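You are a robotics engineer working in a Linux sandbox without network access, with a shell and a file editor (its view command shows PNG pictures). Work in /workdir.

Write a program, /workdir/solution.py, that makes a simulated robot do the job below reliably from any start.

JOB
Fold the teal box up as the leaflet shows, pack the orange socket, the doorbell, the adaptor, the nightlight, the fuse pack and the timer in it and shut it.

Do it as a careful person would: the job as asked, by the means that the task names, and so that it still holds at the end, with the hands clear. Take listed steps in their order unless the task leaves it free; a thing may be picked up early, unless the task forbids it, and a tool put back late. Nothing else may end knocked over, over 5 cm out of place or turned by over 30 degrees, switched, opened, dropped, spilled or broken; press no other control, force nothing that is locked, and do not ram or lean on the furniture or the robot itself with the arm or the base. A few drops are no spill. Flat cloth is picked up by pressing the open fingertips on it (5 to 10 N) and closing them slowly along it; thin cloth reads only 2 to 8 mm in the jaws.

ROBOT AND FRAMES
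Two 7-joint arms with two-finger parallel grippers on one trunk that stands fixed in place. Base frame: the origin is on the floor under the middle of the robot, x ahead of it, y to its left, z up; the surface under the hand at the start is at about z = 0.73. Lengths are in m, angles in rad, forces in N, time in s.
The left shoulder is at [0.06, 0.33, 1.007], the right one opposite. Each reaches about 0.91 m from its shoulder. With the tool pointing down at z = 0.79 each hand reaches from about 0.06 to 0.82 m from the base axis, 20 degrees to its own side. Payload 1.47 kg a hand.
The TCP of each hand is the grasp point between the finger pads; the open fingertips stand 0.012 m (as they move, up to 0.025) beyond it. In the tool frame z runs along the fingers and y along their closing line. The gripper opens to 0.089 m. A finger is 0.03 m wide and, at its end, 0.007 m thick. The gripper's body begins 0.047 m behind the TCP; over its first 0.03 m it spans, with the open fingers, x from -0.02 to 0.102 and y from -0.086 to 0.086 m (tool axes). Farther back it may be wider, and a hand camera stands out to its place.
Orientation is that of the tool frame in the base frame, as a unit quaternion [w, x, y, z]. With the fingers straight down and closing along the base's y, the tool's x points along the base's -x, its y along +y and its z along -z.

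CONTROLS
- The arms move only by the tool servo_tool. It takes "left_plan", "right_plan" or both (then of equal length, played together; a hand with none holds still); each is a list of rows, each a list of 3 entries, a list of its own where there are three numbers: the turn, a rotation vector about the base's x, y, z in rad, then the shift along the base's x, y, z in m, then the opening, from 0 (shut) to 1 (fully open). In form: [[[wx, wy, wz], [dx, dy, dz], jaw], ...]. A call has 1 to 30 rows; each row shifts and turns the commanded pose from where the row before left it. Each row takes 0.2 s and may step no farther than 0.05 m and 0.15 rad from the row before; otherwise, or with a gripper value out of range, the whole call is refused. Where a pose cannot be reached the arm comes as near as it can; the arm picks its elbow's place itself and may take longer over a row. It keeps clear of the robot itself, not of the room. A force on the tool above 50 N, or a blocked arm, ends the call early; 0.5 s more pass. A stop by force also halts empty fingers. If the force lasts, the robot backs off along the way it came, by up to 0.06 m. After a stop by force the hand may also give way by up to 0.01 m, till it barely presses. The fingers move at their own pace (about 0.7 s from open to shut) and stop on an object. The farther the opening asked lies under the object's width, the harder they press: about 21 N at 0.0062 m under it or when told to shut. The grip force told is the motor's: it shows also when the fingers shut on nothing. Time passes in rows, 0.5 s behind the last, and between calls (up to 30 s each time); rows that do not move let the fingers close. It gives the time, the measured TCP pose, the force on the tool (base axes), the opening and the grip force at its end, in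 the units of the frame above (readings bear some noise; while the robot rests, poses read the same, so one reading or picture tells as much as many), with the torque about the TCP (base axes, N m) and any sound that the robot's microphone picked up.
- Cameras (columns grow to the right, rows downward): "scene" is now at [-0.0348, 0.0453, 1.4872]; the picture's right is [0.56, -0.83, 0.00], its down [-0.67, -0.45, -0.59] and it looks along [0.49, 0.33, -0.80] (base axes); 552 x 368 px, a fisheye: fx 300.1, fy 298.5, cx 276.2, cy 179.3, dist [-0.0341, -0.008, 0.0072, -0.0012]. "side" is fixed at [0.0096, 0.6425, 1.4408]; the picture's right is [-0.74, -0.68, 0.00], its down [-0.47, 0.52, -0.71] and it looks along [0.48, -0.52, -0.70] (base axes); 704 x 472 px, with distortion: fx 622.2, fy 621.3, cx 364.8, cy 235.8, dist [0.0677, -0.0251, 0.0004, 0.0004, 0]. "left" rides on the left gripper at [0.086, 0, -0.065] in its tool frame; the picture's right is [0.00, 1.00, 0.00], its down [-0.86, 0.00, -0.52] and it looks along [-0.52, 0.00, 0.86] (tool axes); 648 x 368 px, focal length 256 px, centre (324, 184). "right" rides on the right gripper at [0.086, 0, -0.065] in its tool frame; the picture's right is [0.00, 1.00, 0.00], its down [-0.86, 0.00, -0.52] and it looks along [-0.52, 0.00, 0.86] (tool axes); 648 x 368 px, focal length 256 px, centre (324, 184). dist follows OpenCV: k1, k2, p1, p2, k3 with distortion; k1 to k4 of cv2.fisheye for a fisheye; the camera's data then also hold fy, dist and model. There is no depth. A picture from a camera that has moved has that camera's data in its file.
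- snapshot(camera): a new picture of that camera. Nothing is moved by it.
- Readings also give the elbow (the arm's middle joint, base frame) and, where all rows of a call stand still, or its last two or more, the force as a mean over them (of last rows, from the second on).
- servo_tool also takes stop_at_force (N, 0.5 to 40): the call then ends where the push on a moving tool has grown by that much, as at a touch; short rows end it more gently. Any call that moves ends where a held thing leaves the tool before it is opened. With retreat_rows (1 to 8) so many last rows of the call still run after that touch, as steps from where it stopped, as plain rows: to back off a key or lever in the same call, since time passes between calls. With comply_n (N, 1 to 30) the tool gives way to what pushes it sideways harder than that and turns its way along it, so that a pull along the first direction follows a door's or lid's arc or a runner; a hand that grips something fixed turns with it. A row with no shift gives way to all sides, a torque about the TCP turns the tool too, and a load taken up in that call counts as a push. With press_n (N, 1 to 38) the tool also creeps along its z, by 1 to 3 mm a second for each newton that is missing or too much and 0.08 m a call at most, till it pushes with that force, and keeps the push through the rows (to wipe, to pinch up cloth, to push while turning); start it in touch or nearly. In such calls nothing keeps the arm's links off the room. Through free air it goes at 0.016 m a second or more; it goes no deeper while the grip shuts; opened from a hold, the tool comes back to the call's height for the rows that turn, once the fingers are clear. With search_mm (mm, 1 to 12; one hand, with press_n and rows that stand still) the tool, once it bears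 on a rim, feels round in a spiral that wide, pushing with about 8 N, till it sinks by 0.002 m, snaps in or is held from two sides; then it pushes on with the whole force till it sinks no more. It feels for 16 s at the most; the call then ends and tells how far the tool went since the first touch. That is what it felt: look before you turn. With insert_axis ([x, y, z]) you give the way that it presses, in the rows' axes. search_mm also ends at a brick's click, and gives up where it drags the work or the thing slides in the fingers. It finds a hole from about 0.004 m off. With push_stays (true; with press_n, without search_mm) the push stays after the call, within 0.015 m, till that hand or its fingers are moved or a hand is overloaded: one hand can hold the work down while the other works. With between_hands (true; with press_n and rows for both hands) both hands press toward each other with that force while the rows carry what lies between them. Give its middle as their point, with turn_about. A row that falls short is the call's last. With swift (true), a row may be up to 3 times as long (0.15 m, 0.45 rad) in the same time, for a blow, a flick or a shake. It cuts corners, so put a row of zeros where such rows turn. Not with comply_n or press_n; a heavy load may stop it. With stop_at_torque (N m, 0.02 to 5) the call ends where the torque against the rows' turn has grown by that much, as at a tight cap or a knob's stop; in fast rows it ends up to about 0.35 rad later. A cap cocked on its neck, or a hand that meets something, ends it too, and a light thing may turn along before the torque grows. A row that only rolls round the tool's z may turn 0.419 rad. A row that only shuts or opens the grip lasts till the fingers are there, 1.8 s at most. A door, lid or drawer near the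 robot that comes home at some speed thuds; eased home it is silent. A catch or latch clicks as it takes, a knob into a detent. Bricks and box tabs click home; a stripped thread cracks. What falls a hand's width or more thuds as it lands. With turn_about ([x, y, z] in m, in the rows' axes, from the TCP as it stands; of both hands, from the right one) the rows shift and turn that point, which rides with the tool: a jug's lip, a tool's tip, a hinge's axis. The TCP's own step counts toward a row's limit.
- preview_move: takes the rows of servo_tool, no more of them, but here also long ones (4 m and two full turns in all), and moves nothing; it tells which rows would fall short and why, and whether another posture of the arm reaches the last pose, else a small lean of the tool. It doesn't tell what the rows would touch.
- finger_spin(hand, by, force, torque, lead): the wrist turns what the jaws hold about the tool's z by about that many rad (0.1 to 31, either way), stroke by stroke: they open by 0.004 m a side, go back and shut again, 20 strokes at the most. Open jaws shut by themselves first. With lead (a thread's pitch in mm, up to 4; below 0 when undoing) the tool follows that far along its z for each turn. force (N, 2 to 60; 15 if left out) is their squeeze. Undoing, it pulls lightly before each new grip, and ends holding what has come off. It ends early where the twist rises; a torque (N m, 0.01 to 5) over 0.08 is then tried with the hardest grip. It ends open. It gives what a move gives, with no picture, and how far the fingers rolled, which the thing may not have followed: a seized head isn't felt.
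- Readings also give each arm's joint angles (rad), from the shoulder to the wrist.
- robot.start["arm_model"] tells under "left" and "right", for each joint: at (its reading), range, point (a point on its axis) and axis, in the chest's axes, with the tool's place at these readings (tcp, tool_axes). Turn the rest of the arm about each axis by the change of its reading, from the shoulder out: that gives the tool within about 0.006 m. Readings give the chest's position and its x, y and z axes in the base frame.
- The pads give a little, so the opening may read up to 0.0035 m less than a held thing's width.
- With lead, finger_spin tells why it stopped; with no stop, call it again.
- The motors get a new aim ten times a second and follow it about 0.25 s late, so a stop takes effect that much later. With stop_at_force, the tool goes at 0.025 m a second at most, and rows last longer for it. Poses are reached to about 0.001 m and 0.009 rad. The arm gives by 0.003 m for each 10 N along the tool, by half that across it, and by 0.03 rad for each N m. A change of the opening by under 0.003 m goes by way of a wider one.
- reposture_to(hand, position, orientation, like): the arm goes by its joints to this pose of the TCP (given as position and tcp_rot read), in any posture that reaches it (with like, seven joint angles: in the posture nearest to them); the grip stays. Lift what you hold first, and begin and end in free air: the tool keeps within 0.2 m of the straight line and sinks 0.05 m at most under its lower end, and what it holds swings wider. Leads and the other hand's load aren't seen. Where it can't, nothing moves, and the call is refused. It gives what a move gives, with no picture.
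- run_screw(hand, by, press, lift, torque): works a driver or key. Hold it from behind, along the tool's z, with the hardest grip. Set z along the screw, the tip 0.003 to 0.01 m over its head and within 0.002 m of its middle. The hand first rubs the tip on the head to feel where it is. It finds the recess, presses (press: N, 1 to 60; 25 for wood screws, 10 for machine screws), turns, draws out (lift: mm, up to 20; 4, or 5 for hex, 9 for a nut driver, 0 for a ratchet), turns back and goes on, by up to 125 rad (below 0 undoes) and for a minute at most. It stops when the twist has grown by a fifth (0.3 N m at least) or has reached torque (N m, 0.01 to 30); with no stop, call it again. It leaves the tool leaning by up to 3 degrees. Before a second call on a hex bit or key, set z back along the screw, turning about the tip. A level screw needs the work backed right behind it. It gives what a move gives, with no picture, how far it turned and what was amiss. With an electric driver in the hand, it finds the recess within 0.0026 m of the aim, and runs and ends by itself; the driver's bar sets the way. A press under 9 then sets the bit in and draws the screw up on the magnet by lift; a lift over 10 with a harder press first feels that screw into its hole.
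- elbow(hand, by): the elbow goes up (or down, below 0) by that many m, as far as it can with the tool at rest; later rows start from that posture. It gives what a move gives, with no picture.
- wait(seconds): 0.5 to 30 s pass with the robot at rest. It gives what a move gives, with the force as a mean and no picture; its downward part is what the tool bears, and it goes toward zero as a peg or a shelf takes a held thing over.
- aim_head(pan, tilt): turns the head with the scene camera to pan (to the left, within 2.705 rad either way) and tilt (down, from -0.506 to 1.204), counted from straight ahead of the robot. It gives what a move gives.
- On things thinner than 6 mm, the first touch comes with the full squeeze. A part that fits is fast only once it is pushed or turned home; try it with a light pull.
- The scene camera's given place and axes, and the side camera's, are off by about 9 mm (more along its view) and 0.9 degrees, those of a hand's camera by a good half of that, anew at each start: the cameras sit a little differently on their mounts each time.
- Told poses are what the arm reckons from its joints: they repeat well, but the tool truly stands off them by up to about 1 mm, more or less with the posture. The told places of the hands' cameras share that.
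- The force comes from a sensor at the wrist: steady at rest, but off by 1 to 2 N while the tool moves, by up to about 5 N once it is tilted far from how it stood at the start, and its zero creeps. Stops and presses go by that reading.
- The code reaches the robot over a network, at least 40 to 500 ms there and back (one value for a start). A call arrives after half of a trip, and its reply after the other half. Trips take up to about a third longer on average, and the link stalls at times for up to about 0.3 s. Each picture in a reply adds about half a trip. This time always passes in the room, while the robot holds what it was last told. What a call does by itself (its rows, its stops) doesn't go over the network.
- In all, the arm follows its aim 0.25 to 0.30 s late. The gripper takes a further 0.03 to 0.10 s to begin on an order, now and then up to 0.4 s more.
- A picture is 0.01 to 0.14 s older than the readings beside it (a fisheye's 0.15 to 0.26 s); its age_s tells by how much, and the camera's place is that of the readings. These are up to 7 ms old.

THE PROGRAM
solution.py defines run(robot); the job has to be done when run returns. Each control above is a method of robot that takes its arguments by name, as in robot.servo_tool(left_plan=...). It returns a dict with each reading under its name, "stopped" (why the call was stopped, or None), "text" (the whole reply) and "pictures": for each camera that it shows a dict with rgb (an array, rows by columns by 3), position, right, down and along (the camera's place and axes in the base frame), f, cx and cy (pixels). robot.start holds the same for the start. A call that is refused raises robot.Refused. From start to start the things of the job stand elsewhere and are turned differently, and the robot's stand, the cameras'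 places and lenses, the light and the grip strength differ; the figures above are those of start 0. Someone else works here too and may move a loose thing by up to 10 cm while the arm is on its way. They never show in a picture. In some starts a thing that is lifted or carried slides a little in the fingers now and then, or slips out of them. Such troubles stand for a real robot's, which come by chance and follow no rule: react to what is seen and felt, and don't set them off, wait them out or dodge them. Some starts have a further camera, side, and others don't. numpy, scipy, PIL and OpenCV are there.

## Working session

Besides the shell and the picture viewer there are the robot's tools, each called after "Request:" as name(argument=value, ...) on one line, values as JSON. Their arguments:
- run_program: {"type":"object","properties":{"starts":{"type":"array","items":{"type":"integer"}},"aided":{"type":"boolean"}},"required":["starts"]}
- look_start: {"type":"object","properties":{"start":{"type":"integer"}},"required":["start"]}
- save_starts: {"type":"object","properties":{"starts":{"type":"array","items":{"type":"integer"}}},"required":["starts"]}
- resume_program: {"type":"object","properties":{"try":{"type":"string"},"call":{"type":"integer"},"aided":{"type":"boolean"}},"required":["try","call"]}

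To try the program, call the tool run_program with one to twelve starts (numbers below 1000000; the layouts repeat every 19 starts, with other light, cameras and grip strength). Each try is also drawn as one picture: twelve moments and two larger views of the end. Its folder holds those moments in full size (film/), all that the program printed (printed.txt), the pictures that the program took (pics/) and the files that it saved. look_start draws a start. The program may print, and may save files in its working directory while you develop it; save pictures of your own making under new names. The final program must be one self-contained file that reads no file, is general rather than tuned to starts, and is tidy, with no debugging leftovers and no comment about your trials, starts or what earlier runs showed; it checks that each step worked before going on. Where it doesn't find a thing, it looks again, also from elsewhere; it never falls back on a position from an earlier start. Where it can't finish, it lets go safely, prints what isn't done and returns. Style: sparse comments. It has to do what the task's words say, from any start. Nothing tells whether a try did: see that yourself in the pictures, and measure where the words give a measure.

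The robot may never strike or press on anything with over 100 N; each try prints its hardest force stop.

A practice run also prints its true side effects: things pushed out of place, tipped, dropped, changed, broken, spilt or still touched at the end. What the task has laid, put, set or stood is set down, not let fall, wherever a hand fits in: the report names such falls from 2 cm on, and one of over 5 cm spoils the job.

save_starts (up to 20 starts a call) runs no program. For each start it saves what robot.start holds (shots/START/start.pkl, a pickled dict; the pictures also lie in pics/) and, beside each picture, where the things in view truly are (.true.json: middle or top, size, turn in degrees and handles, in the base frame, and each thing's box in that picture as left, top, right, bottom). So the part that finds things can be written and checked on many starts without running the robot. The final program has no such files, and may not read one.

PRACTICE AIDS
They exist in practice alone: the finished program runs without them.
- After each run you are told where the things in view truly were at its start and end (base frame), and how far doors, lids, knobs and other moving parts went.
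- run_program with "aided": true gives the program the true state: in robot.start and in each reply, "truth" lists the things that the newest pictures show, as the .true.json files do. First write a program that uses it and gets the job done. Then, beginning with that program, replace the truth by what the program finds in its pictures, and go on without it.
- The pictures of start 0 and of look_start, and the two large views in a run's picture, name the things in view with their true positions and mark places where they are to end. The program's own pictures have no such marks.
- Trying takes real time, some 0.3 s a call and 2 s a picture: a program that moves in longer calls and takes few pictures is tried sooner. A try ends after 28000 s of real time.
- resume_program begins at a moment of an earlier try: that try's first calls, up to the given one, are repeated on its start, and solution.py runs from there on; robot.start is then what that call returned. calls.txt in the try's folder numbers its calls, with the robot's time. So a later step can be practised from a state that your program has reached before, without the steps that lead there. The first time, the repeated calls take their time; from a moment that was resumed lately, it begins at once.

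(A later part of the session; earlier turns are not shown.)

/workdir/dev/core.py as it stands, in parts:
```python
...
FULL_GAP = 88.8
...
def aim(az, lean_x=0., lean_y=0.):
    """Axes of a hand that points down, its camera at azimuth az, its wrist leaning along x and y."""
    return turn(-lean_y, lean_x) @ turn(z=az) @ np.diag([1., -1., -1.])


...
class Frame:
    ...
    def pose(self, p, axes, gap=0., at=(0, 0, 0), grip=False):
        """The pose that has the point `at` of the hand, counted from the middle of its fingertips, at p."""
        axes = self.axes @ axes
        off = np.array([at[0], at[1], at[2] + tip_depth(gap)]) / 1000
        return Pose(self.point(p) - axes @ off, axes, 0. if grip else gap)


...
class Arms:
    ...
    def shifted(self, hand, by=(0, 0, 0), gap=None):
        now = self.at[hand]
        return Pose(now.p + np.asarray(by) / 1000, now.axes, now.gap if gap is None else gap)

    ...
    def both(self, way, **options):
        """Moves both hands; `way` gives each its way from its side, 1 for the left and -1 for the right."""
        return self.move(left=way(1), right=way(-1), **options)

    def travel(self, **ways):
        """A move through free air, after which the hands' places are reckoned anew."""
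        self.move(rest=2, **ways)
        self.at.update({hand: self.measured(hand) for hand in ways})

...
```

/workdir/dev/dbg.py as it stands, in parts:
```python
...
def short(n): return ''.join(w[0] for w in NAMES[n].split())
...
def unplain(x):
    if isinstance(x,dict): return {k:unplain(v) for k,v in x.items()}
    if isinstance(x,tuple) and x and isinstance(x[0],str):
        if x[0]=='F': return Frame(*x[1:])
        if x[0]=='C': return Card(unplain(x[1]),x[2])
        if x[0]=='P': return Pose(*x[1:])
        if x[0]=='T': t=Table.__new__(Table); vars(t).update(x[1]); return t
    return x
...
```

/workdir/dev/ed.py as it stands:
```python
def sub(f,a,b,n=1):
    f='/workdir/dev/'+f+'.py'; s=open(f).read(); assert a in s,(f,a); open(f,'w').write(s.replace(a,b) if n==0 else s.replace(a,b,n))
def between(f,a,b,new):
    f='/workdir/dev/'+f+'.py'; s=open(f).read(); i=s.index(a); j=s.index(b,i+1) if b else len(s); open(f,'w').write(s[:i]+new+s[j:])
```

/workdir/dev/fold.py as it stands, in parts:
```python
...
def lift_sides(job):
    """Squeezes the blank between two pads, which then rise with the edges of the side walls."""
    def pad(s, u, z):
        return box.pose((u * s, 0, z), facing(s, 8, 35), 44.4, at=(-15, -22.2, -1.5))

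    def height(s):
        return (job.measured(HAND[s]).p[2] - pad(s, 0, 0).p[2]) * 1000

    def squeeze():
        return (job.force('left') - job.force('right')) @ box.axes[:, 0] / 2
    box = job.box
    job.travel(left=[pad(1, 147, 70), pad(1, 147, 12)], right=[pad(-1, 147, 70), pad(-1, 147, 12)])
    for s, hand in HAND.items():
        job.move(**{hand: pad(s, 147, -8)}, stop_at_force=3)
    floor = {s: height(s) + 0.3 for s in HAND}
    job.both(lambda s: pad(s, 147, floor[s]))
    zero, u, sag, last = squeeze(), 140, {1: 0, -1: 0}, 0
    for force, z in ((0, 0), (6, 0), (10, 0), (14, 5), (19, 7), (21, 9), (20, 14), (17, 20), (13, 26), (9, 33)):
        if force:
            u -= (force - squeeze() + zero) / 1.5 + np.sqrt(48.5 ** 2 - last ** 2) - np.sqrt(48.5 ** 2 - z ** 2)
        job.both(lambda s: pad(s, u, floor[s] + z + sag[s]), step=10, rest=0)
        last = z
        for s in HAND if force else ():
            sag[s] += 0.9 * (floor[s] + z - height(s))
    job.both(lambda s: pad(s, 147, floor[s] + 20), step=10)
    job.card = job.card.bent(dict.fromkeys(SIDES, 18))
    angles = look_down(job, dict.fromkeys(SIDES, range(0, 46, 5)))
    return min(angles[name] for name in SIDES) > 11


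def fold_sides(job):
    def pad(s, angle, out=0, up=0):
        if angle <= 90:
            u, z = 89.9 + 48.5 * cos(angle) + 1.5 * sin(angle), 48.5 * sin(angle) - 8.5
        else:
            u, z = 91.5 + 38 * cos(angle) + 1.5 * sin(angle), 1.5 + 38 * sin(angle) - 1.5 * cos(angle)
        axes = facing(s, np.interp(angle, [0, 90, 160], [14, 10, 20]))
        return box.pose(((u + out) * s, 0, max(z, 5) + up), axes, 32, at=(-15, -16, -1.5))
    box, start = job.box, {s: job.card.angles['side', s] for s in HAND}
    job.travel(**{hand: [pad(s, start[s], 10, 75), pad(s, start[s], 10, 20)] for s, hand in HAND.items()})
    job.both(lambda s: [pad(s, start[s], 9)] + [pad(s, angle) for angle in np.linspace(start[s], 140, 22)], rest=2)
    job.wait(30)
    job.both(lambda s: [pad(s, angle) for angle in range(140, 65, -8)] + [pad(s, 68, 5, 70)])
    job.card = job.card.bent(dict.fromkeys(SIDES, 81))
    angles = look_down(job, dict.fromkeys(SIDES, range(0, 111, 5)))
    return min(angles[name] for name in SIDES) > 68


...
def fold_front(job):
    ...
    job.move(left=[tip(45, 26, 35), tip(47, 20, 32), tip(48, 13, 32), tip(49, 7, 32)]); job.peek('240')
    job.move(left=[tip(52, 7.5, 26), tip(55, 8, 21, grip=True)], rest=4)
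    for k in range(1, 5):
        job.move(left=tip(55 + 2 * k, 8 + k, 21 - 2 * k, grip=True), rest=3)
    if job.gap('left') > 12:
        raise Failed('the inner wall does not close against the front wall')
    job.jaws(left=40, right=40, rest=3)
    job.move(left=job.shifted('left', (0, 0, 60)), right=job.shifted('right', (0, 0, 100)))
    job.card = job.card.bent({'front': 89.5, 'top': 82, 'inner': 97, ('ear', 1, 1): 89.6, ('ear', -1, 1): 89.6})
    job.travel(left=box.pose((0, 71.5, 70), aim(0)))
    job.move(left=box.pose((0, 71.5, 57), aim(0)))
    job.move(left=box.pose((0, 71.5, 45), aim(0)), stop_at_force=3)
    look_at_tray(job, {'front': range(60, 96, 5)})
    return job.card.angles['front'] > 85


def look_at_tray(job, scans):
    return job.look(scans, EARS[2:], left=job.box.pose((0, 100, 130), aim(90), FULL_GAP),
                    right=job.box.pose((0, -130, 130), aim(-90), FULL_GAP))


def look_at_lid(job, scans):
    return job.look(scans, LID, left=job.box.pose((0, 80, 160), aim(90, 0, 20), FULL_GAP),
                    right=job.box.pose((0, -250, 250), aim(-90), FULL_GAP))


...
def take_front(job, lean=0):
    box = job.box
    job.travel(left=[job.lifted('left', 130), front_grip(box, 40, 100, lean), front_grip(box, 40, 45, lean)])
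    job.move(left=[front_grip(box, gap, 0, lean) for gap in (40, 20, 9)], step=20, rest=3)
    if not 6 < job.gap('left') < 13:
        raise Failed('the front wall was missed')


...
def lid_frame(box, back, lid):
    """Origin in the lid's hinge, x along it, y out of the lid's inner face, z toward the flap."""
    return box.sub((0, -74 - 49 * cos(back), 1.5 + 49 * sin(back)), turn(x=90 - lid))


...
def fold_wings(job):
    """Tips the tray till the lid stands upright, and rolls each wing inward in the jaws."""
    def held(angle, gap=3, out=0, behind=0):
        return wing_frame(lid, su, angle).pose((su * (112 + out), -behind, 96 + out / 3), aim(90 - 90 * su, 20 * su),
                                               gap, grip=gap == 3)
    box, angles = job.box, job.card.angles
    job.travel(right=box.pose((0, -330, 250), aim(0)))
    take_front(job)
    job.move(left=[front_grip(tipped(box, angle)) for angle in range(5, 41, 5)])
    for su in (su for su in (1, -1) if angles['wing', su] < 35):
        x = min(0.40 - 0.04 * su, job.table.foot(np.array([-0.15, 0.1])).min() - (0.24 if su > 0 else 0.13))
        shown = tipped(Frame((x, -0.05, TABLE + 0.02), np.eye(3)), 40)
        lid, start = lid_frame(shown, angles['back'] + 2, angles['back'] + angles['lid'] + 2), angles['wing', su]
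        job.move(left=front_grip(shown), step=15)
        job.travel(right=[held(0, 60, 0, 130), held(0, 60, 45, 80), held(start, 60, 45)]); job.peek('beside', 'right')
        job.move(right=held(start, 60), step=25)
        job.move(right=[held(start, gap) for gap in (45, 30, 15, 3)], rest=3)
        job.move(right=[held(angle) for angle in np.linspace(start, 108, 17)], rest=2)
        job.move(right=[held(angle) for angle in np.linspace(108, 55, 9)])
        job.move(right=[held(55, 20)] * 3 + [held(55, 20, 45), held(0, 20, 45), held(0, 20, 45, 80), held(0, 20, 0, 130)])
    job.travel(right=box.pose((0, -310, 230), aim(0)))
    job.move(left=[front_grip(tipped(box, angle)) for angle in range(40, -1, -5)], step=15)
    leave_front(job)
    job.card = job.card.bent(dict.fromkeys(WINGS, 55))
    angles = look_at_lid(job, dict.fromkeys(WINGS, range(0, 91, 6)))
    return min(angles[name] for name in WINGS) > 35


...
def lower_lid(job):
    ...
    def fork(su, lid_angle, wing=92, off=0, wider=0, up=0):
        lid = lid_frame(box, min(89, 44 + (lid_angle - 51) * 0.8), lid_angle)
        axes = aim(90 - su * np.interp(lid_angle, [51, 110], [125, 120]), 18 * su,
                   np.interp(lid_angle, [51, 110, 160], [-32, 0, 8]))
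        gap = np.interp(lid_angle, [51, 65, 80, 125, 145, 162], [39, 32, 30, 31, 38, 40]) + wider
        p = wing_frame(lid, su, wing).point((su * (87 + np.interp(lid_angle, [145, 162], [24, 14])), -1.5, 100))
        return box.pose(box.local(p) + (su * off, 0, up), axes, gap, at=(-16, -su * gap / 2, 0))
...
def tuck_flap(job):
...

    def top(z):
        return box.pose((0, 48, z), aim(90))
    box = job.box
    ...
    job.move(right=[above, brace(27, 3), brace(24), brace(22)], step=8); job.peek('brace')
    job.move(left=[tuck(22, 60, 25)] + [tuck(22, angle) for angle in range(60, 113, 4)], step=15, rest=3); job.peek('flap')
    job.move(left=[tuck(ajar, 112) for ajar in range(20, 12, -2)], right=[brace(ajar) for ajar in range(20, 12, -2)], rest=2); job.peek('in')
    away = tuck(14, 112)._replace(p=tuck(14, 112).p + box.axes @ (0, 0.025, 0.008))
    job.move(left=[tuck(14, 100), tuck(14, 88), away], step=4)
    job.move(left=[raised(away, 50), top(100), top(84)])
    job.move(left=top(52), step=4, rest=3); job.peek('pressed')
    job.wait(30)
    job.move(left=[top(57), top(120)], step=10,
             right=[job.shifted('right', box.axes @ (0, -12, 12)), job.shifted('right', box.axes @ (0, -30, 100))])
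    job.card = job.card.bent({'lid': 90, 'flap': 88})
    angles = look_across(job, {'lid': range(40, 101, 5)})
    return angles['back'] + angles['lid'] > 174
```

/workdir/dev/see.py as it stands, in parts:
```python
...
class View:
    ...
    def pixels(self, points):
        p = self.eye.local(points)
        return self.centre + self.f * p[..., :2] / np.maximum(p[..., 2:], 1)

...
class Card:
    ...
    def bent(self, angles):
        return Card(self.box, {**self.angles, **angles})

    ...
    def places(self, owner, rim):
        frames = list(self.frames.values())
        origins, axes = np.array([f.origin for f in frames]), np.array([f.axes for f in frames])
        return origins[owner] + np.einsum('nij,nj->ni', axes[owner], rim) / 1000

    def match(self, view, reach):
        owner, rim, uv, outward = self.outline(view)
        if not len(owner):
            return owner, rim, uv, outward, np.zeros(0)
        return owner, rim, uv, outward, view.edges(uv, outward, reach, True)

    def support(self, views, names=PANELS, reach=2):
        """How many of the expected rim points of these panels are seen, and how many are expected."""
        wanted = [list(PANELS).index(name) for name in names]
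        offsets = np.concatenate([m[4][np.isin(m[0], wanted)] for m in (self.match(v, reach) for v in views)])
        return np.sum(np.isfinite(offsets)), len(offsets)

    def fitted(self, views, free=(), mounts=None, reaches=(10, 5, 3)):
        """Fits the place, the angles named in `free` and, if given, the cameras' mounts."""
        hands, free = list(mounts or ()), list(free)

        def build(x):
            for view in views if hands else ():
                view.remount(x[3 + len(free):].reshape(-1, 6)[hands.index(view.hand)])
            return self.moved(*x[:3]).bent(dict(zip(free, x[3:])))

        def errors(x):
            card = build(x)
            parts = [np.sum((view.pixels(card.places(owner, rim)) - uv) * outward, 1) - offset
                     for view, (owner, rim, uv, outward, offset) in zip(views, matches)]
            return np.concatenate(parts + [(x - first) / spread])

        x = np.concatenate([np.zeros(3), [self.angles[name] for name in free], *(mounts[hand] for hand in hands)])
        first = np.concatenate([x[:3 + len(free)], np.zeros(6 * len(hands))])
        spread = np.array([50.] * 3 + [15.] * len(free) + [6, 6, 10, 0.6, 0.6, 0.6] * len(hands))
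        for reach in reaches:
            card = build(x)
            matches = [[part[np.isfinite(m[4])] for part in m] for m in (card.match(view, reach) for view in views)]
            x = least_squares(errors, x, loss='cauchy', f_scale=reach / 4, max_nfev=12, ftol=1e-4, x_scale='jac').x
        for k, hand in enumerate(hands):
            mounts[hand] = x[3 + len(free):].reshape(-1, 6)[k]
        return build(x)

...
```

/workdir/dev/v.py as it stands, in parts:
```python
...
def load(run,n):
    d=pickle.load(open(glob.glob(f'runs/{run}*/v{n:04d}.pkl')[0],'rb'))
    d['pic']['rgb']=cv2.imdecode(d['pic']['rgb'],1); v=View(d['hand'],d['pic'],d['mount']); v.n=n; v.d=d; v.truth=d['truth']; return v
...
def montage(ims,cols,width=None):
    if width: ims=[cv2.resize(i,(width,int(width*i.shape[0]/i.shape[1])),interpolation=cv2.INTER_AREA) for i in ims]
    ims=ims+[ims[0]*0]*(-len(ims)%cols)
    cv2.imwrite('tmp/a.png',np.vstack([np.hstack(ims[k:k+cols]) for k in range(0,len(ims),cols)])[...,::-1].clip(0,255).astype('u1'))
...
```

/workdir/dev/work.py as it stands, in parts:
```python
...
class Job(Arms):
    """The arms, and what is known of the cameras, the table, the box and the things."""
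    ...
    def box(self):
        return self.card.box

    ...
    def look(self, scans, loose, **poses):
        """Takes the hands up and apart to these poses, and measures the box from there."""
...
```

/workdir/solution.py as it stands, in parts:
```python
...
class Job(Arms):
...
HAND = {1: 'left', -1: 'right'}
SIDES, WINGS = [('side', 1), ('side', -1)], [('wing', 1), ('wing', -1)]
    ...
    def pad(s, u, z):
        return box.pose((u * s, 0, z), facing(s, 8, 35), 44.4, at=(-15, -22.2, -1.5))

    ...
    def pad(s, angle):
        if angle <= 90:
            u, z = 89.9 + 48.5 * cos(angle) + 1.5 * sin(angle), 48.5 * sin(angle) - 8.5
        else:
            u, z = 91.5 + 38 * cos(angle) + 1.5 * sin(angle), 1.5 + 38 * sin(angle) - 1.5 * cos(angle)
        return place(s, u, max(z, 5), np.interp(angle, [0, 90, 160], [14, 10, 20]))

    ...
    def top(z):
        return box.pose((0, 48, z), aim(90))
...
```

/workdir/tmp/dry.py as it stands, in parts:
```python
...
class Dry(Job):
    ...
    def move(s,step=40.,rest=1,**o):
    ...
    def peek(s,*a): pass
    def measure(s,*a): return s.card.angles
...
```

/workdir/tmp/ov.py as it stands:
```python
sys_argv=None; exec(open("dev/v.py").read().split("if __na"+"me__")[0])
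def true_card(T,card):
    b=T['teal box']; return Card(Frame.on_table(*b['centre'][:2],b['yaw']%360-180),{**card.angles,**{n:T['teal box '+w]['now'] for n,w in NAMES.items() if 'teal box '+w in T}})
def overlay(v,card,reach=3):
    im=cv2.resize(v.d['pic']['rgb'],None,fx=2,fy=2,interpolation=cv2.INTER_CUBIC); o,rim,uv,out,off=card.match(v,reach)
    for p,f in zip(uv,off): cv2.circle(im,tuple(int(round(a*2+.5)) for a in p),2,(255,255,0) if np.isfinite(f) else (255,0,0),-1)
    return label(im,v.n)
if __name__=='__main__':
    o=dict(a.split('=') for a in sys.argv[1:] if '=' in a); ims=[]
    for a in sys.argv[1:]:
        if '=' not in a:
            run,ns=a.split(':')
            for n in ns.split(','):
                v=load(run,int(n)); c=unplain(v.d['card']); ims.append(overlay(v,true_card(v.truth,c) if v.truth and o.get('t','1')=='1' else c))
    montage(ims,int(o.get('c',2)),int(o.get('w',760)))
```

View /workdir/tmp/a.png

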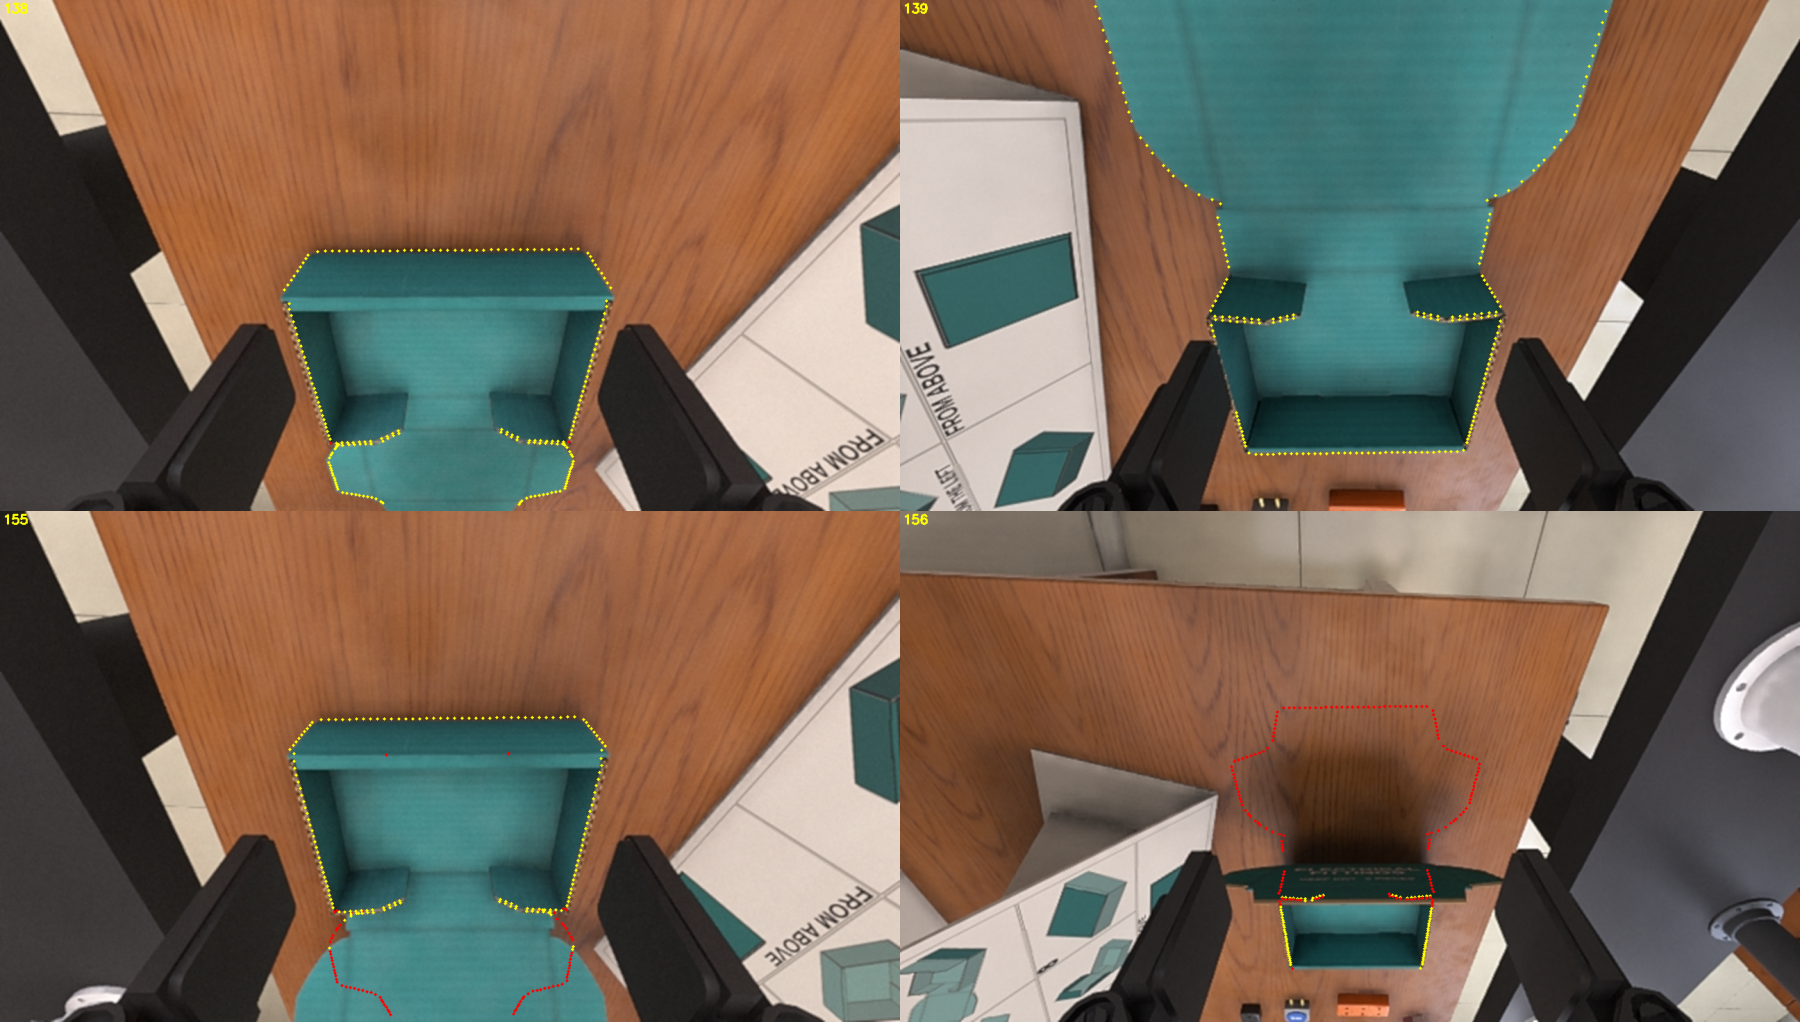

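```bash
cd /workdir && cat > tmp/t11.py <<'EOF'
exec(open("tmp/ov.py").read().split("\nif __name")[0])
run=sys.argv[1]; ims=[]
for n in sys.argv[2].split(','):
    m=pickle.load(open(glob.glob(f'runs/{run}*/m{int(n):04d}.pkl')[0],'rb')); views=[load(run,k) for k in m['views']]
    j=Job.__new__(Job); j.card=unplain(m['card'])
    loose=m.get('loose', SIDES+EARS if m['views'][0]<110 else LID)
    try: j.measure(m['scans'],loose,views)
    except Failed as e: print(e)
    print({short(k):round(float(a)) for k,a in j.card.angles.items() if a}, j.card.support(views))
    ims+=[overlay(v,j.card,2) for v in views]
montage(ims,2,int(sys.argv[3]) if len(sys.argv)>3 else 800)
EOF
python3 tmp/t11.py 041_start9 139
```

```text
{'fw': 89, 'wt': 82, 'iw': 97, 'ls': 82, 'lfe': 90, 'lbe': 97, 'rs': 81, 'rfe': 90, 'rbe': 96} (np.int64(269), 436)
```

View /workdir/tmp/a.png

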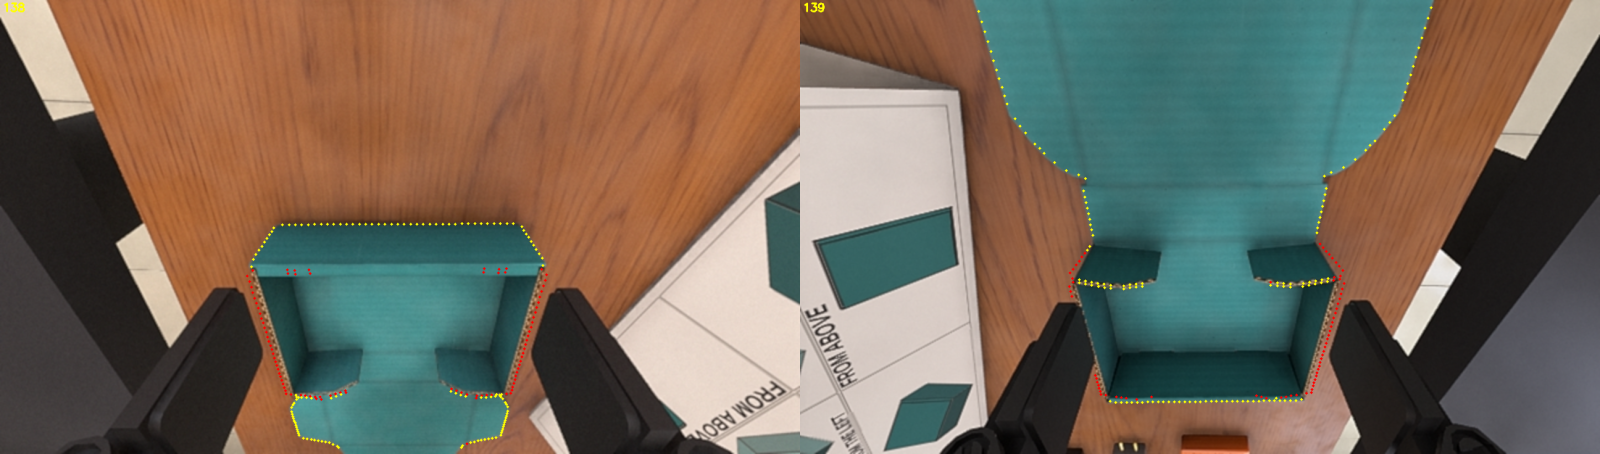

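```bash
cd /workdir && cat dev/ed.py && python3 - <<'EOF'
exec(open("tmp/ov.py").read().split("\nif __name")[0])
for n in (139,197,363,400):
    try:
        v=load('041_start9',n); c=true_card(v.truth,unplain(v.d['card'])); print(n,{short(k):round(float(a),1) for k,a in c.angles.items() if a})
    except Exception as e: print(n,e)
EOF
cat tmp/dry.py; dev/L 041_start9 '^==|^   ' 200 | sed -n 1,200p | grep -v spot | tail -62
```

```text
def sub(f,a,b,n=1):
    f='/workdir/dev/'+f+'.py'; s=open(f).read(); assert a in s,(f,a); open(f,'w').write(s.replace(a,b) if n==0 else s.replace(a,b,n))
def between(f,a,b,new):
    f='/workdir/dev/'+f+'.py'; s=open(f).read(); i=s.index(a); j=s.index(b,i+1) if b else len(s); open(f,'w').write(s[:i]+new+s[j:])
139 {'fw': 89.5, 'wt': 81.0, 'iw': 98.1, 'bw': -0.1, 'ls': 88.9, 'llw': 0.1, 'lfe': 89.6, 'lbe': 96.6, 'rs': 88.8, 'rlw': 0.1, 'rfe': 89.6, 'rbe': 95.8}
197 {'fw': 89.5, 'wt': 82.3, 'iw': 96.8, 'bw': -0.1, 'l': 6.9, 'lf': 60.1, 'ls': 88.8, 'llw': 55.0, 'lfe': 89.6, 'lbe': 96.4, 'rs': 88.8, 'rlw': 55.2, 'rfe': 89.6, 'rbe': 95.7}
363 {'fw': 89.5, 'wt': 82.4, 'iw': 96.6, 'bw': 68.3, 'l': 64.0, 'lf': 60.1, 'ls': 88.8, 'llw': 86.8, 'lfe': 89.6, 'lbe': 90.3, 'rs': 88.8, 'rlw': 86.8, 'rfe': 89.6, 'rbe': 90.4}
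400 list index out of range
import sys,pickle,json,glob
exec(''.join(open(f'dev/{n}.py').read() for n in 'core see things table work items fold main'.split()))
EDGE={0:.205,1:.205,2:.345,3:.24,4:.345,5:.30,6:.205,7:.24,8:.295,9:.26,10:.295,11:.30,12:.31,13:.245,14:.24,15:.205,16:.205,17:.205,18:.275}
LF=pickle.load(open('tmp/leaflets.pkl','rb')); LF[2]=(np.array([-.073,.79]),-.015)
def hull(p):
    pts=[]
    for mid,deep,wide,a,b in ((0,16,p.gap/2+7,0,10),(0,16,p.gap/2+35,60,71),(0,30,60+p.gap/3,66,130),(55,52,30,68,120),(0,45,45,120,320)):
        g=np.mgrid[mid-deep:mid+deep:5j,-wide:wide:5j,a:b:5j].reshape(3,-1).T; g[:,2]=tip_depth(p.gap)-g[:,2]; pts.append(g)
    return Frame(p.p,p.axes).point(np.vstack(pts))
class Dry(Job):
    def __init__(s,n):
        s.at={'left':over(.4,.15,170,80),'right':over(.4,-.2,170,-80)}; s.rec=[]; s.places={}; s.packed=[]
        t=s.table=Table.__new__(Table); t.edge=EDGE[n]; t.line,left=LF[n]
        across,up=np.mgrid[left:left-0.47:-0.01,0:0.27:0.01].reshape(2,-1)
        t.leaflet=np.stack([t.foot(across)+0.34*up,across,TABLE+up],1)
    def move(s,step=40.,rest=1,**o):
        ways={h:o.pop(h) for h in HANDS if h in o}; ways={h:[w] if isinstance(w,Pose) else list(w) for h,w in ways.items()}
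        f=sys._getframe(1)
        while f.f_code.co_name in ('both','travel','jaws','views_from','look'): f=f.f_back
        sp=s.spread(ways,step)
        for k in range(max(map(len,sp.values()))):
            now={h:(sp[h][min(k,len(sp[h])-1)] if h in sp else s.at[h]) for h in HANDS}
            d=clearance(now['left'],hull(now['right']))
            if d<s.hh[0]: s.hh=(d,f.f_code.co_name,[s.box.local(now[h].p).round().tolist() for h in HANDS],[angles_of(h,now[h]).round().tolist() for h in HANDS])
        for h,ps in sp.items():
            s.rec+=[(h,p,f.f_code.co_name) for p in ps]; s.at[h]=ps[-1]
        if 'stop_at_force' in o: s.at[h]=raised(s.at[h],9)
    def measured(s,h): return s.at[h]
    def gap(s,h): return 9
    def force(s,h): return s.box.axes[:,0]*SIDE[h]*13
    def wait(s,t): pass
    def peek(s,*a): pass
    def measure(s,*a): return s.card.angles
res={}
for n in (map(int,sys.argv[1:]) if sys.argv[1:] else range(19)):
    T={t['name']:t for f in glob.glob(f'shots/{n}/pics/*.true.json') for t in json.load(open(f))['things']}
    b=T['teal box']; j=Dry(n); j.card=Card(Frame.on_table(*b['centre'][:2],b['yaw']%360-180))
    out=f'{n:2} x{folding_place(j.table).origin[0]:.3f} e{folding_place(j.table).origin[0]-j.table.edge:.3f} p{packing_place(j.table).origin[0]:.3f}'
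    for k,(name,step) in enumerate(STEPS):
        if k in (0,1,11): continue
        j.rec=[]; j.hh=(1e9,); step(j); w={}
        if j.hh[0]<25 and n in (0,9): out+=f' {k}:HH{j.hh[0]:.0f}{j.hh[1:]}'
        for h,p,fn in j.rec:
            c=wrist_of(h,p); ax=c@p.axes[:,2]; rad=np.linalg.norm(np.cross(c,p.axes[:,2]))
            tw=abs(angles_of(h,p)[0]-np.degrees(np.arctan2(c[1],c[0])))
            for key,val,bad in (('near',np.linalg.norm(c)*1000,235),('far',-np.hypot(ax,rad-.076)*1000,-625),('tw',-tw,-158),('lf',clearance(p,j.table.leaflet),12)):
                if val<bad and val<w.get(key,(1e9,))[0]: w[key]=(val,h[0],fn)
        out+=''.join(f' {k}:{key}{abs(v[0]) if key!="lf" else v[0]:.0f}{v[1]}'+('' if v[2]==step.__name__ or step.__name__=='<lambda>' else '('+v[2][:9]+')') for key,v in w.items())
    print(out)
#### runs/041_start9
== 0 look over the table call 0 t 0
 table 0.245 [260.2 658.2] [720.7 240. 730.] {'left': array([1.8, 5. , 11.1, -0.1, -0.2, -0.1]), 'right': array([-4.8, -2.4, -4.1, -0.2, 0.2, 0.3])} [422. -35.1 730.] 5.174122177936543
== 1 clear a space call 10 t 24
== 2 slide the blank there call 34 t 67
 fit 42 [446.9 0.4] 0.7 sup((265), 295) 0s err [-0.1 0.4] -0.3 
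== 3 lift the side walls call 42 t 85
 fit 60 [445.8 0.6] 1.4 sup((245), 254) 0s err [-0.2 0.6] 0.4 rbe=1/0
== 4 fold the side walls up call 60 t 106
 fit 67 [446.4 0.] 1.6 sup((188), 198) 1s err [-0.6 0.] -0.4 lfe=0/-1 lbe=-1/-1 rbe=1/-0
== 5 fold the ears in call 67 t 151
 fit 76 [445.9 -0.1] 1.8 sup((196), 205) 1s err [-0.1 -0.1] -0.2 lfe=80/76 lbe=-1/-1
 fit 85 [445.6 -0.2] 2.0 sup((189), 194) 0s err [-0.4 -0.1] -0.0 lfe=77/76 lbe=-1/-1 rfe=80/77
 fit 95 [445.4 1.1] 2.2 sup((191), 197) 1s err [-0.6 0.1] 0.2 lfe=76/76 lbe=95/97 rfe=78/77
 fit 105 [445. 2.2] 2.4 sup((180), 194) 1s err [-0. 0.2] 0.4 lfe=76/76 lbe=97/97 rfe=78/77 rbe=70/96
== 6 fold and lock the front wall call 105 t 259
 peek 100 [-1.1 -4.1] 1.6 fw=91 wt=11 iw=9 ls=89 lfe=90 lbe=97 rfe=92
 peek open [-1. -2.1] 0.6 fw=89 wt=69 iw=10 ls=90 lfe=90 lbe=97 rfe=99
 peek 215 [-1. -2.1] 0.6 fw=87 wt=92 iw=28 ls=90 lfe=89 lbe=97 rs=90 rfe=89
 peek 240 [-0. -1.2] 0.6 fw=89 wt=97 iw=57 ls=90 lfe=90 lbe=97 rs=90 rfe=90
 fit 139 [444.5 -0.3] 2.7 sup((328), 333) 0s err [-0.5 -1.2] -0.3 fw=90/90 wt=75/81 iw=97/98 lfe=90/90 lbe=99/97 rfe=90/90 rbe=98/96
== 7 fold the back wall up call 139 t 311
 peek 105 [-0.5 1.3] 0.3 fw=90 wt=82 iw=99 l=18 lf=1 ls=89 lfe=90 rfe=90
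 fit 156 [444.1 -0.6] 2.7 sup((173), 190) 1s err [0.1 -1.6] -0.3 fw=89/90 wt=79/81 iw=98/98 lf=0/1 ls=90/89 lfe=90/90 rs=90/89 rfe=90/90
== 8 fold the wings of the lid call 156 t 377
 peek beside [-86.5 -26.3] -2.7 fw=90 wt=82 iw=98 ls=89 lfe=90 rs=89 rfe=90
 peek beside [-6.6 -30.1] -2.7 fw=90 wt=82 iw=98 ls=89 lfe=90 rs=89 rfe=90
 fit 185 [444. -0.9] 2.6 sup((194), 219) 1s err [-0. -0.9] -0.4 fw=89/90 wt=78/82 iw=98/97 lf=1/1 ls=89/89 lfe=90/90 rs=89/89 rfe=90/90
== 9 fold the flap call 185 t 465
 fit 197 [444.3 -0.5] 2.7 sup((176), 214) 1s err [0.2 -1.5] -0.3 fw=89/90 wt=80/82 iw=97/97 lf=65/60 ls=89/89 lfe=78/90 rs=90/89 rfe=78/90
== 10 turn the box call 197 t 502
 fit 206 [378.2 -0.9] 90.0 sup((387), 395) 0s err [-0.9 -0.2] -0.0 ls=89/89 llw=57/55 lfe=90/90 lbe=99/96 rs=89/89 rlw=56/55 rfe=90/90 rbe=98/96
== 11 pack the things call 206 t 525
 fit 235 [377.7 -0.5] 90.1 sup((238), 265) 0s err [-0.5 0.3] 0.1 fw=90/90 wt=92/82 iw=115/97 bw=37/40 ls=90/89 lfe=90/90 lbe=96/96 rbe=99/96
 fit 245 [377.5 -0.4] 89.9 sup((289), 299) 0s err [-0.4 0.5] -0.1 fw=90/90 wt=84/82 iw=97/97 bw=39/40 ls=89/89 llw=57/55 lfe=90/90 lbe=90/90
 fit 256 [377.5 -0.6] 89.9 sup((201), 229) 0s err [-0.6 0.5] -0.1 fw=90/90 wt=86/82 iw=97/97 bw=39/40 lbe=90/90 rs=87/89 rfe=90/90 rbe=96/96
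 fit 266 [377.6 -0.6] 89.9 sup((245), 257) 0s err [-0.6 0.4] -0.1 fw=90/90 wt=85/82 iw=97/97 bw=39/40 rs=88/89 rlw=54/55 rfe=90/90 rbe=91/90
 fit 277 [377.5 -0.1] 90.0 sup((186), 211) 0s err [-0.1 0.5] 0.0 fw=91/90 wt=84/82 iw=97/97 ls=90/89 lfe=90/90 rs=87/89 rfe=90/90 rbe=90/90
 fit 284 [377.3 -0.1] 90.0 sup((240), 245) 0s err [-0.1 0.7] 0.0 fw=90/90 wt=87/82 iw=97/97 ls=90/89 lfe=90/90 rs=87/89 rfe=90/90 rbe=90/90
 fit 295 [377.6 -0.1] 90.0 sup((205), 238) 0s err [-0.1 0.4] -0.0 fw=91/90 wt=86/82 iw=97/97 ls=90/89 lfe=90/90 rs=87/89 rfe=90/90 rbe=90/90
 fit 302 [377.4 -0.1] 90.0 sup((255), 284) 0s err [-0.1 0.6] 0.0 fw=90/90 wt=88/82 iw=97/97 ls=90/89 lfe=90/90 rs=88/89 rfe=90/90 rbe=90/90
 fit 313 [377.3 0.2] 90.0 sup((259), 274) 0s err [0.2 0.7] -0.0 fw=90/90 wt=84/82 iw=97/97 bw=36/40 lfe=90/90 rs=88/89 rfe=90/90 rbe=91/90
 fit 320 [377.4 -0.4] 89.9 sup((302), 323) 0s err [-0.4 0.6] -0.1 fw=90/90 wt=83/82 iw=97/97 bw=38/40 rs=89/89 rlw=56/55 rfe=90/90 rbe=91/90
 fit 331 [377.5 0.1] 90.1 sup((203), 231) 0s err [0.1 0.5] 0.1 fw=89/90 wt=84/82 iw=97/97 bw=38/40 ls=89/89 lfe=90/90 lbe=91/90 rfe=90/90
 fit 338 [377.4 0.1] 90.0 sup((243), 250) 0s err [0.1 0.6] -0.0 fw=90/90 wt=85/82 iw=97/97 bw=38/40 ls=90/89 llw=51/55 lfe=90/90 lbe=91/90
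== 12 lower the lid call 339 t 717
 peek wings [0.9 -1.6] 1.0 bw=42 l=6 lf=60 llw=91 lbe=90 rlw=85 rbe=90
 peek e80 [1.9 1.4] -1.0 bw=68 l=10 lf=60 llw=86 lbe=90 rs=89 rlw=87 rbe=90
 peek e110 [0.9 3.4] 0.0 l=17 lf=60 ls=89 llw=89 lbe=90 rs=89 rlw=86 rbe=90
 peek e130 [-0.1 6.4] 0.0 l=35 lf=60 ls=89 llw=88 lbe=90 rs=89 rlw=88 rbe=90
 peek e145 [-0.1 8.4] 0.0 l=49 lf=60 ls=89 llw=90 lbe=90 rs=89 rlw=89 rbe=90
 peek e162 [-0.1 8.4] 0.0 l=64 ls=89 llw=88 lbe=90 rs=89 rlw=88 rfe=90 rbe=90
 fit 363 [369.3 0.4] 90.3 sup((354), 385) 1s err [-0.6 -0.3] 0.3 l=64/64 lf=62/60 ls=89/89 llw=88/87 lfe=90/90 lbe=50/90 rs=89/89 rlw=88/87 rfe=90/90
== 13 tuck the flap in call 363 t 769
 peek brace [0.6 1.3] -0.3 bw=90 l=64 ls=89 llw=87 lbe=90 rs=89 rlw=87 rbe=90
 peek flap [0.6 0.3] -0.3 fw=90 wt=82 iw=97 bw=90 l=67 lf=105 lbe=90 rbe=90
 peek in [0.6 -0.7] -0.3 fw=90 wt=82 iw=97 bw=88 l=76 lf=100 lbe=90 rbe=90
 peek pressed [0.6 -0.7] -0.3 fw=90 wt=82 iw=97 bw=88 l=92 lf=87 lbe=90 rbe=90
== FAILED Failed('a move was stopped: stopped in row 12 (right hand): the force on the tool passed its limit at 67 N (the readings are from after the stop) (hand on the other arm); the commanded pose 
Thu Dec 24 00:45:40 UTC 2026
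```

```bash
cd /workdir && python3 - <<'EOF'
exec(open('dev/ed.py').read())
between('see','        def errors(x):\n            card = build(x)','        for k, hand in enumerate(hands):','''        def errors(x):
            card = build(x)
            off = np.concatenate([np.sum((view.pixels(card.places(owner, rim)) - uv) * outward, 1) - offset
                                  for view, (owner, rim, uv, outward, offset) in zip(views, matches)])
            return np.append(np.sign(off) * np.sqrt(np.log1p((4 * off / reach) ** 2)) * reach / 4, (x - first) / spread)

        x = np.concatenate([np.zeros(3), [self.angles[name] for name in free], *(mounts[hand] for hand in hands)])
        first = np.concatenate([x[:3 + len(free)], np.zeros(6 * len(hands))])
        spread = np.array([50.] * 3 + [4.] * len(free) + [6, 6, 10, 0.6, 0.6, 0.6] * len(hands))
        for reach in reaches:
            card = build(x)
            matches = [[part[np.isfinite(m[4])] for part in m] for m in (card.match(view, reach) for view in views)]
            x = least_squares(errors, x, max_nfev=12, ftol=1e-4, x_scale='jac').x
''')
sub('fold',"""    box, start = job.box, {s: job.card.angles['side', s] for s in HAND}
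    job.travel(**{hand: [pad(s, start[s], 10, 75), pad(s, start[s], 10, 20)] for s, hand in HAND.items()})
    job.both(lambda s: [pad(s, start[s], 9)] + [pad(s, angle) for angle in np.linspace(start[s], 140, 22)], rest=2)
""","""    box = job.box
    job.travel(**{hand: [pad(s, 18, 10, 75), pad(s, 18, 10, 20)] for s, hand in HAND.items()})
    job.both(lambda s: [pad(s, 18, 9)] + [pad(s, angle) for angle in np.linspace(18, 140, 22)], rest=2)
""")
sub('fold',"""    job.card = job.card.bent({'front': 89.5, 'top': 82, 'inner': 97, ('ear', 1, 1): 89.6, ('ear', -1, 1): 89.6})
""","""    job.card = job.card.bent({'front': 89.5, 'top': 82, 'inner': 97, **dict.fromkeys(SIDES + EARS[:2], 89)})
""")
sub('fold',"job.look(scans, EARS[2:], left","job.look(scans, SIDES + EARS[2:], left")
sub('fold',"right=job.box.pose((0, -250, 250), aim(-90), FULL_GAP))","right=job.box.pose((50, -170, 250), aim(0), FULL_GAP))")
sub('fold',"""        lid = lid_frame(box, min(89, 44 + (lid_angle - 51) * 0.8), lid_angle)
        axes = aim(90 - su * np.interp(lid_angle, [51, 110], [125, 120]), 18 * su,
                   np.interp(lid_angle, [51, 110, 160], [-32, 0, 8]))
""","""        lid = lid_frame(box, min(89, back + (lid_angle - first) * 0.8), lid_angle)
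        axes = aim(90 - su * np.interp(lid_angle, [51, 110], [125, 120]), 18 * su,
                   np.interp(lid_angle, [51, 110, 160], [-23, 0, 8]))
""")
sub('fold',"""    box = job.box
    job.travel(**{hand: [fork(s, 51, 55, 40, 12, 110), fork(s, 51, 55, 40, 12)] for s, hand in HAND.items()})
    job.both(lambda s: [fork(s, 51, wing, 0, 12) for wing in range(55, 93, 6)], step=8, rest=2); job.peek('wings')
    stages = 51, 80, 110, 130, 145, 162
""","""    box, back = job.box, job.card.angles['back']
    first = back + job.card.angles['lid']
    job.travel(**{hand: [fork(s, first, 55, 40, 12, 110), fork(s, first, 55, 40, 12)] for s, hand in HAND.items()})
    job.both(lambda s: [fork(s, first, wing, 0, 12) for wing in range(55, 93, 6)], step=8, rest=2); job.peek('wings')
    stages = first, 80, 110, 130, 145, 162
""")
sub('fold',"""    job.move(left=[top(57), top(120)], step=10,
             right=[job.shifted('right', box.axes @ (0, -12, 12)), job.shifted('right', box.axes @ (0, -30, 100))])
""","""    job.move(left=[top(57), top(120), top(140, 130)], step=12,
             right=[job.shifted('right', box.axes @ by) for by in ((0, -12, 12), (0, -30, 100), (-130, -30, 120))])
""")
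sub('fold',"""    def top(z):
        return box.pose((0, 48, z), aim(90))""","""    def top(z, u=0):
        return box.pose((u, 48, z), aim(90))""")
sub('fold',"""    job.travel(right=box.pose((0, -330, 250), aim(0)))
    take_front(job)""","""    job.travel(right=box.pose((0, -330, 250), aim(0)))
    take_front(job)""")
EOF
python3 tmp/t10.py 041_start9; python3 tmp/dry.py
```

```text
[59, 60] [-0.4  0.5] 0.3 251 260 ls=18/18 lbe=0/0 rs=21/19 rbe=-0/0 0.5
[66, 67] [-0.6  0.1] -0.4 188 198 ls=82/82 lbe=-1/-1 rs=80/80 rbe=1/-0 1.1
[75, 76] [-0.1 -0.1] -0.2 209 218 ls=82/82 lfe=78/76 lbe=-1/-1 rs=80/80 0.7
[84, 85] [-0.5 -0.2] -0.1 216 233 ls=82/82 lfe=78/76 lbe=-1/-1 rs=81/80 rfe=90/77 0.7
[94, 95] [-0.6  0. ] 0.1 242 248 ls=83/82 lfe=78/76 lbe=95/97 rs=81/80 rfe=77/77 0.7
[104, 105] [-0.   0.1] 0.4 256 274 ls=82/82 lfe=77/76 lbe=95/97 rs=81/80 rfe=77/77 rbe=95/96 0.7
[138, 139] [-0.5 -1.6] -0.3 266 436 fw=89/90 0.4
[155, 156] [-0.  -1.6] -0.2 244 313 bw=47/-0 l=-4/7 0.8
[184, 185] [ 0.  -0.9] -0.4 341 394 bw=46/-0 l=3/4 lf=-1/1 llw=53/55 rlw=53/55 0.9
[196, 197] [ 0.1 -1.7] -0.2 253 318 bw=44/-0 l=5/7 lf=35/60 llw=56/55 rlw=47/55 0.6
[362, 363] [-0.7 -0.9] 0.3 430 483 bw=90/68 l=64/64 lf=62/60 llw=88/87 rlw=88/87 0.6
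 0 x0.366 e0.161 p0.330 3:HH-20('lift_sides', [[23.0, 1.0, 63.0], [-23.0, -1.0, 63.0]], [[-90.0, 8.0, 35.0], [90.0, -8.0, -35.0]]) 3:lf8l 4:HH4('fold_sides', [[56.0, -0.0, 58.0], [-56.0, 0.0, 58.0]], [[-90.0, 17.0, 30.0], [90.0, -17.0, -30.0]]) 4:lf8l 5:HH-25('fold_ear', [[-92.0, 42.0, 46.0], [-68.0, -59.0, 50.0]], [[-90.0, -0.0, 30.0], [87.0, 9.0, -30.0]]) 6:HH6('fold_front', [[0.0, 38.0, 80.0], [92.0, -31.0, 48.0]], [[0.0, -0.0, -3.0], [-90.0, -0.0, -22.0]]) 9:HH3('fold_flap', [[-51.0, 72.0, 45.0], [0.0, -178.0, 139.0]], [[0.0, -30.0, -0.0], [-0.0, -0.0, 71.0]]) 10:tw160l 12:lf-15r 13:HH9('tuck_flap', [[0.0, 48.0, 76.0], [0.0, -50.0, 62.0]], [[-180.0, -0.0, -0.0], [-90.0, 31.0, -0.0]])
 1 x0.424 e0.219 p0.380 3:lf7l 4:lf8l 12:lf-2r
 2 x0.505 e0.160 p0.423
 3 x0.450 e0.210 p0.380
 4 x0.505 e0.160 p0.423
 5 x0.460 e0.160 p0.380
 6 x0.450 e0.245 p0.380 5:lf6r(fold_ear) 7:lf12r 12:lf-21r
 7 x0.450 e0.210 p0.380
 8 x0.449 e0.154 p0.380 3:lf12l 4:lf12l
 9 x0.450 e0.190 p0.378 3:HH-20('lift_sides', [[23.0, 1.0, 63.0], [-23.0, -1.0, 63.0]], [[-90.0, 8.0, 35.0], [90.0, -8.0, -35.0]]) 4:HH4('fold_sides', [[56.0, -0.0, 58.0], [-56.0, 0.0, 58.0]], [[-90.0, 17.0, 30.0], [90.0, -17.0, -30.0]]) 4:lf10l 5:HH-23('fold_ear', [[91.0, 42.0, 46.0], [69.0, -59.0, 50.0]], [[-90.0, -0.0, 30.0], [90.0, -0.0, -30.0]]) 5:lf2r(fold_ear) 6:HH6('fold_front', [[0.0, 38.0, 80.0], [91.0, -31.0, 48.0]], [[-0.0, -0.0, -3.0], [-90.0, -0.0, -22.0]]) 9:HH3('fold_flap', [[-51.0, 72.0, 45.0], [0.0, -178.0, 139.0]], [[0.0, -30.0, -0.0], [0.0, -0.0, 71.0]]) 12:lf-20r 13:HH9('tuck_flap', [[0.0, 48.0, 76.0], [0.0, -50.0, 62.0]], [[-180.0, -0.0, -0.0], [-90.0, 31.0, -0.0]])
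10 x0.455 e0.160 p0.380
11 x0.460 e0.160 p0.380
12 x0.470 e0.160 p0.388
13 x0.383 e0.138 p0.342 10:tw158l
14 x0.439 e0.199 p0.380
15 x0.376 e0.171 p0.338 2:near235r 10:tw159l 12:lf-3l
16 x0.406 e0.201 p0.368 12:lf1l
17 x0.450 e0.245 p0.380
18 x0.450 e0.175 p0.380
```

```bash
cd /workdir && dev/mk trust=1 peek=0
```

```text
(no output)
```

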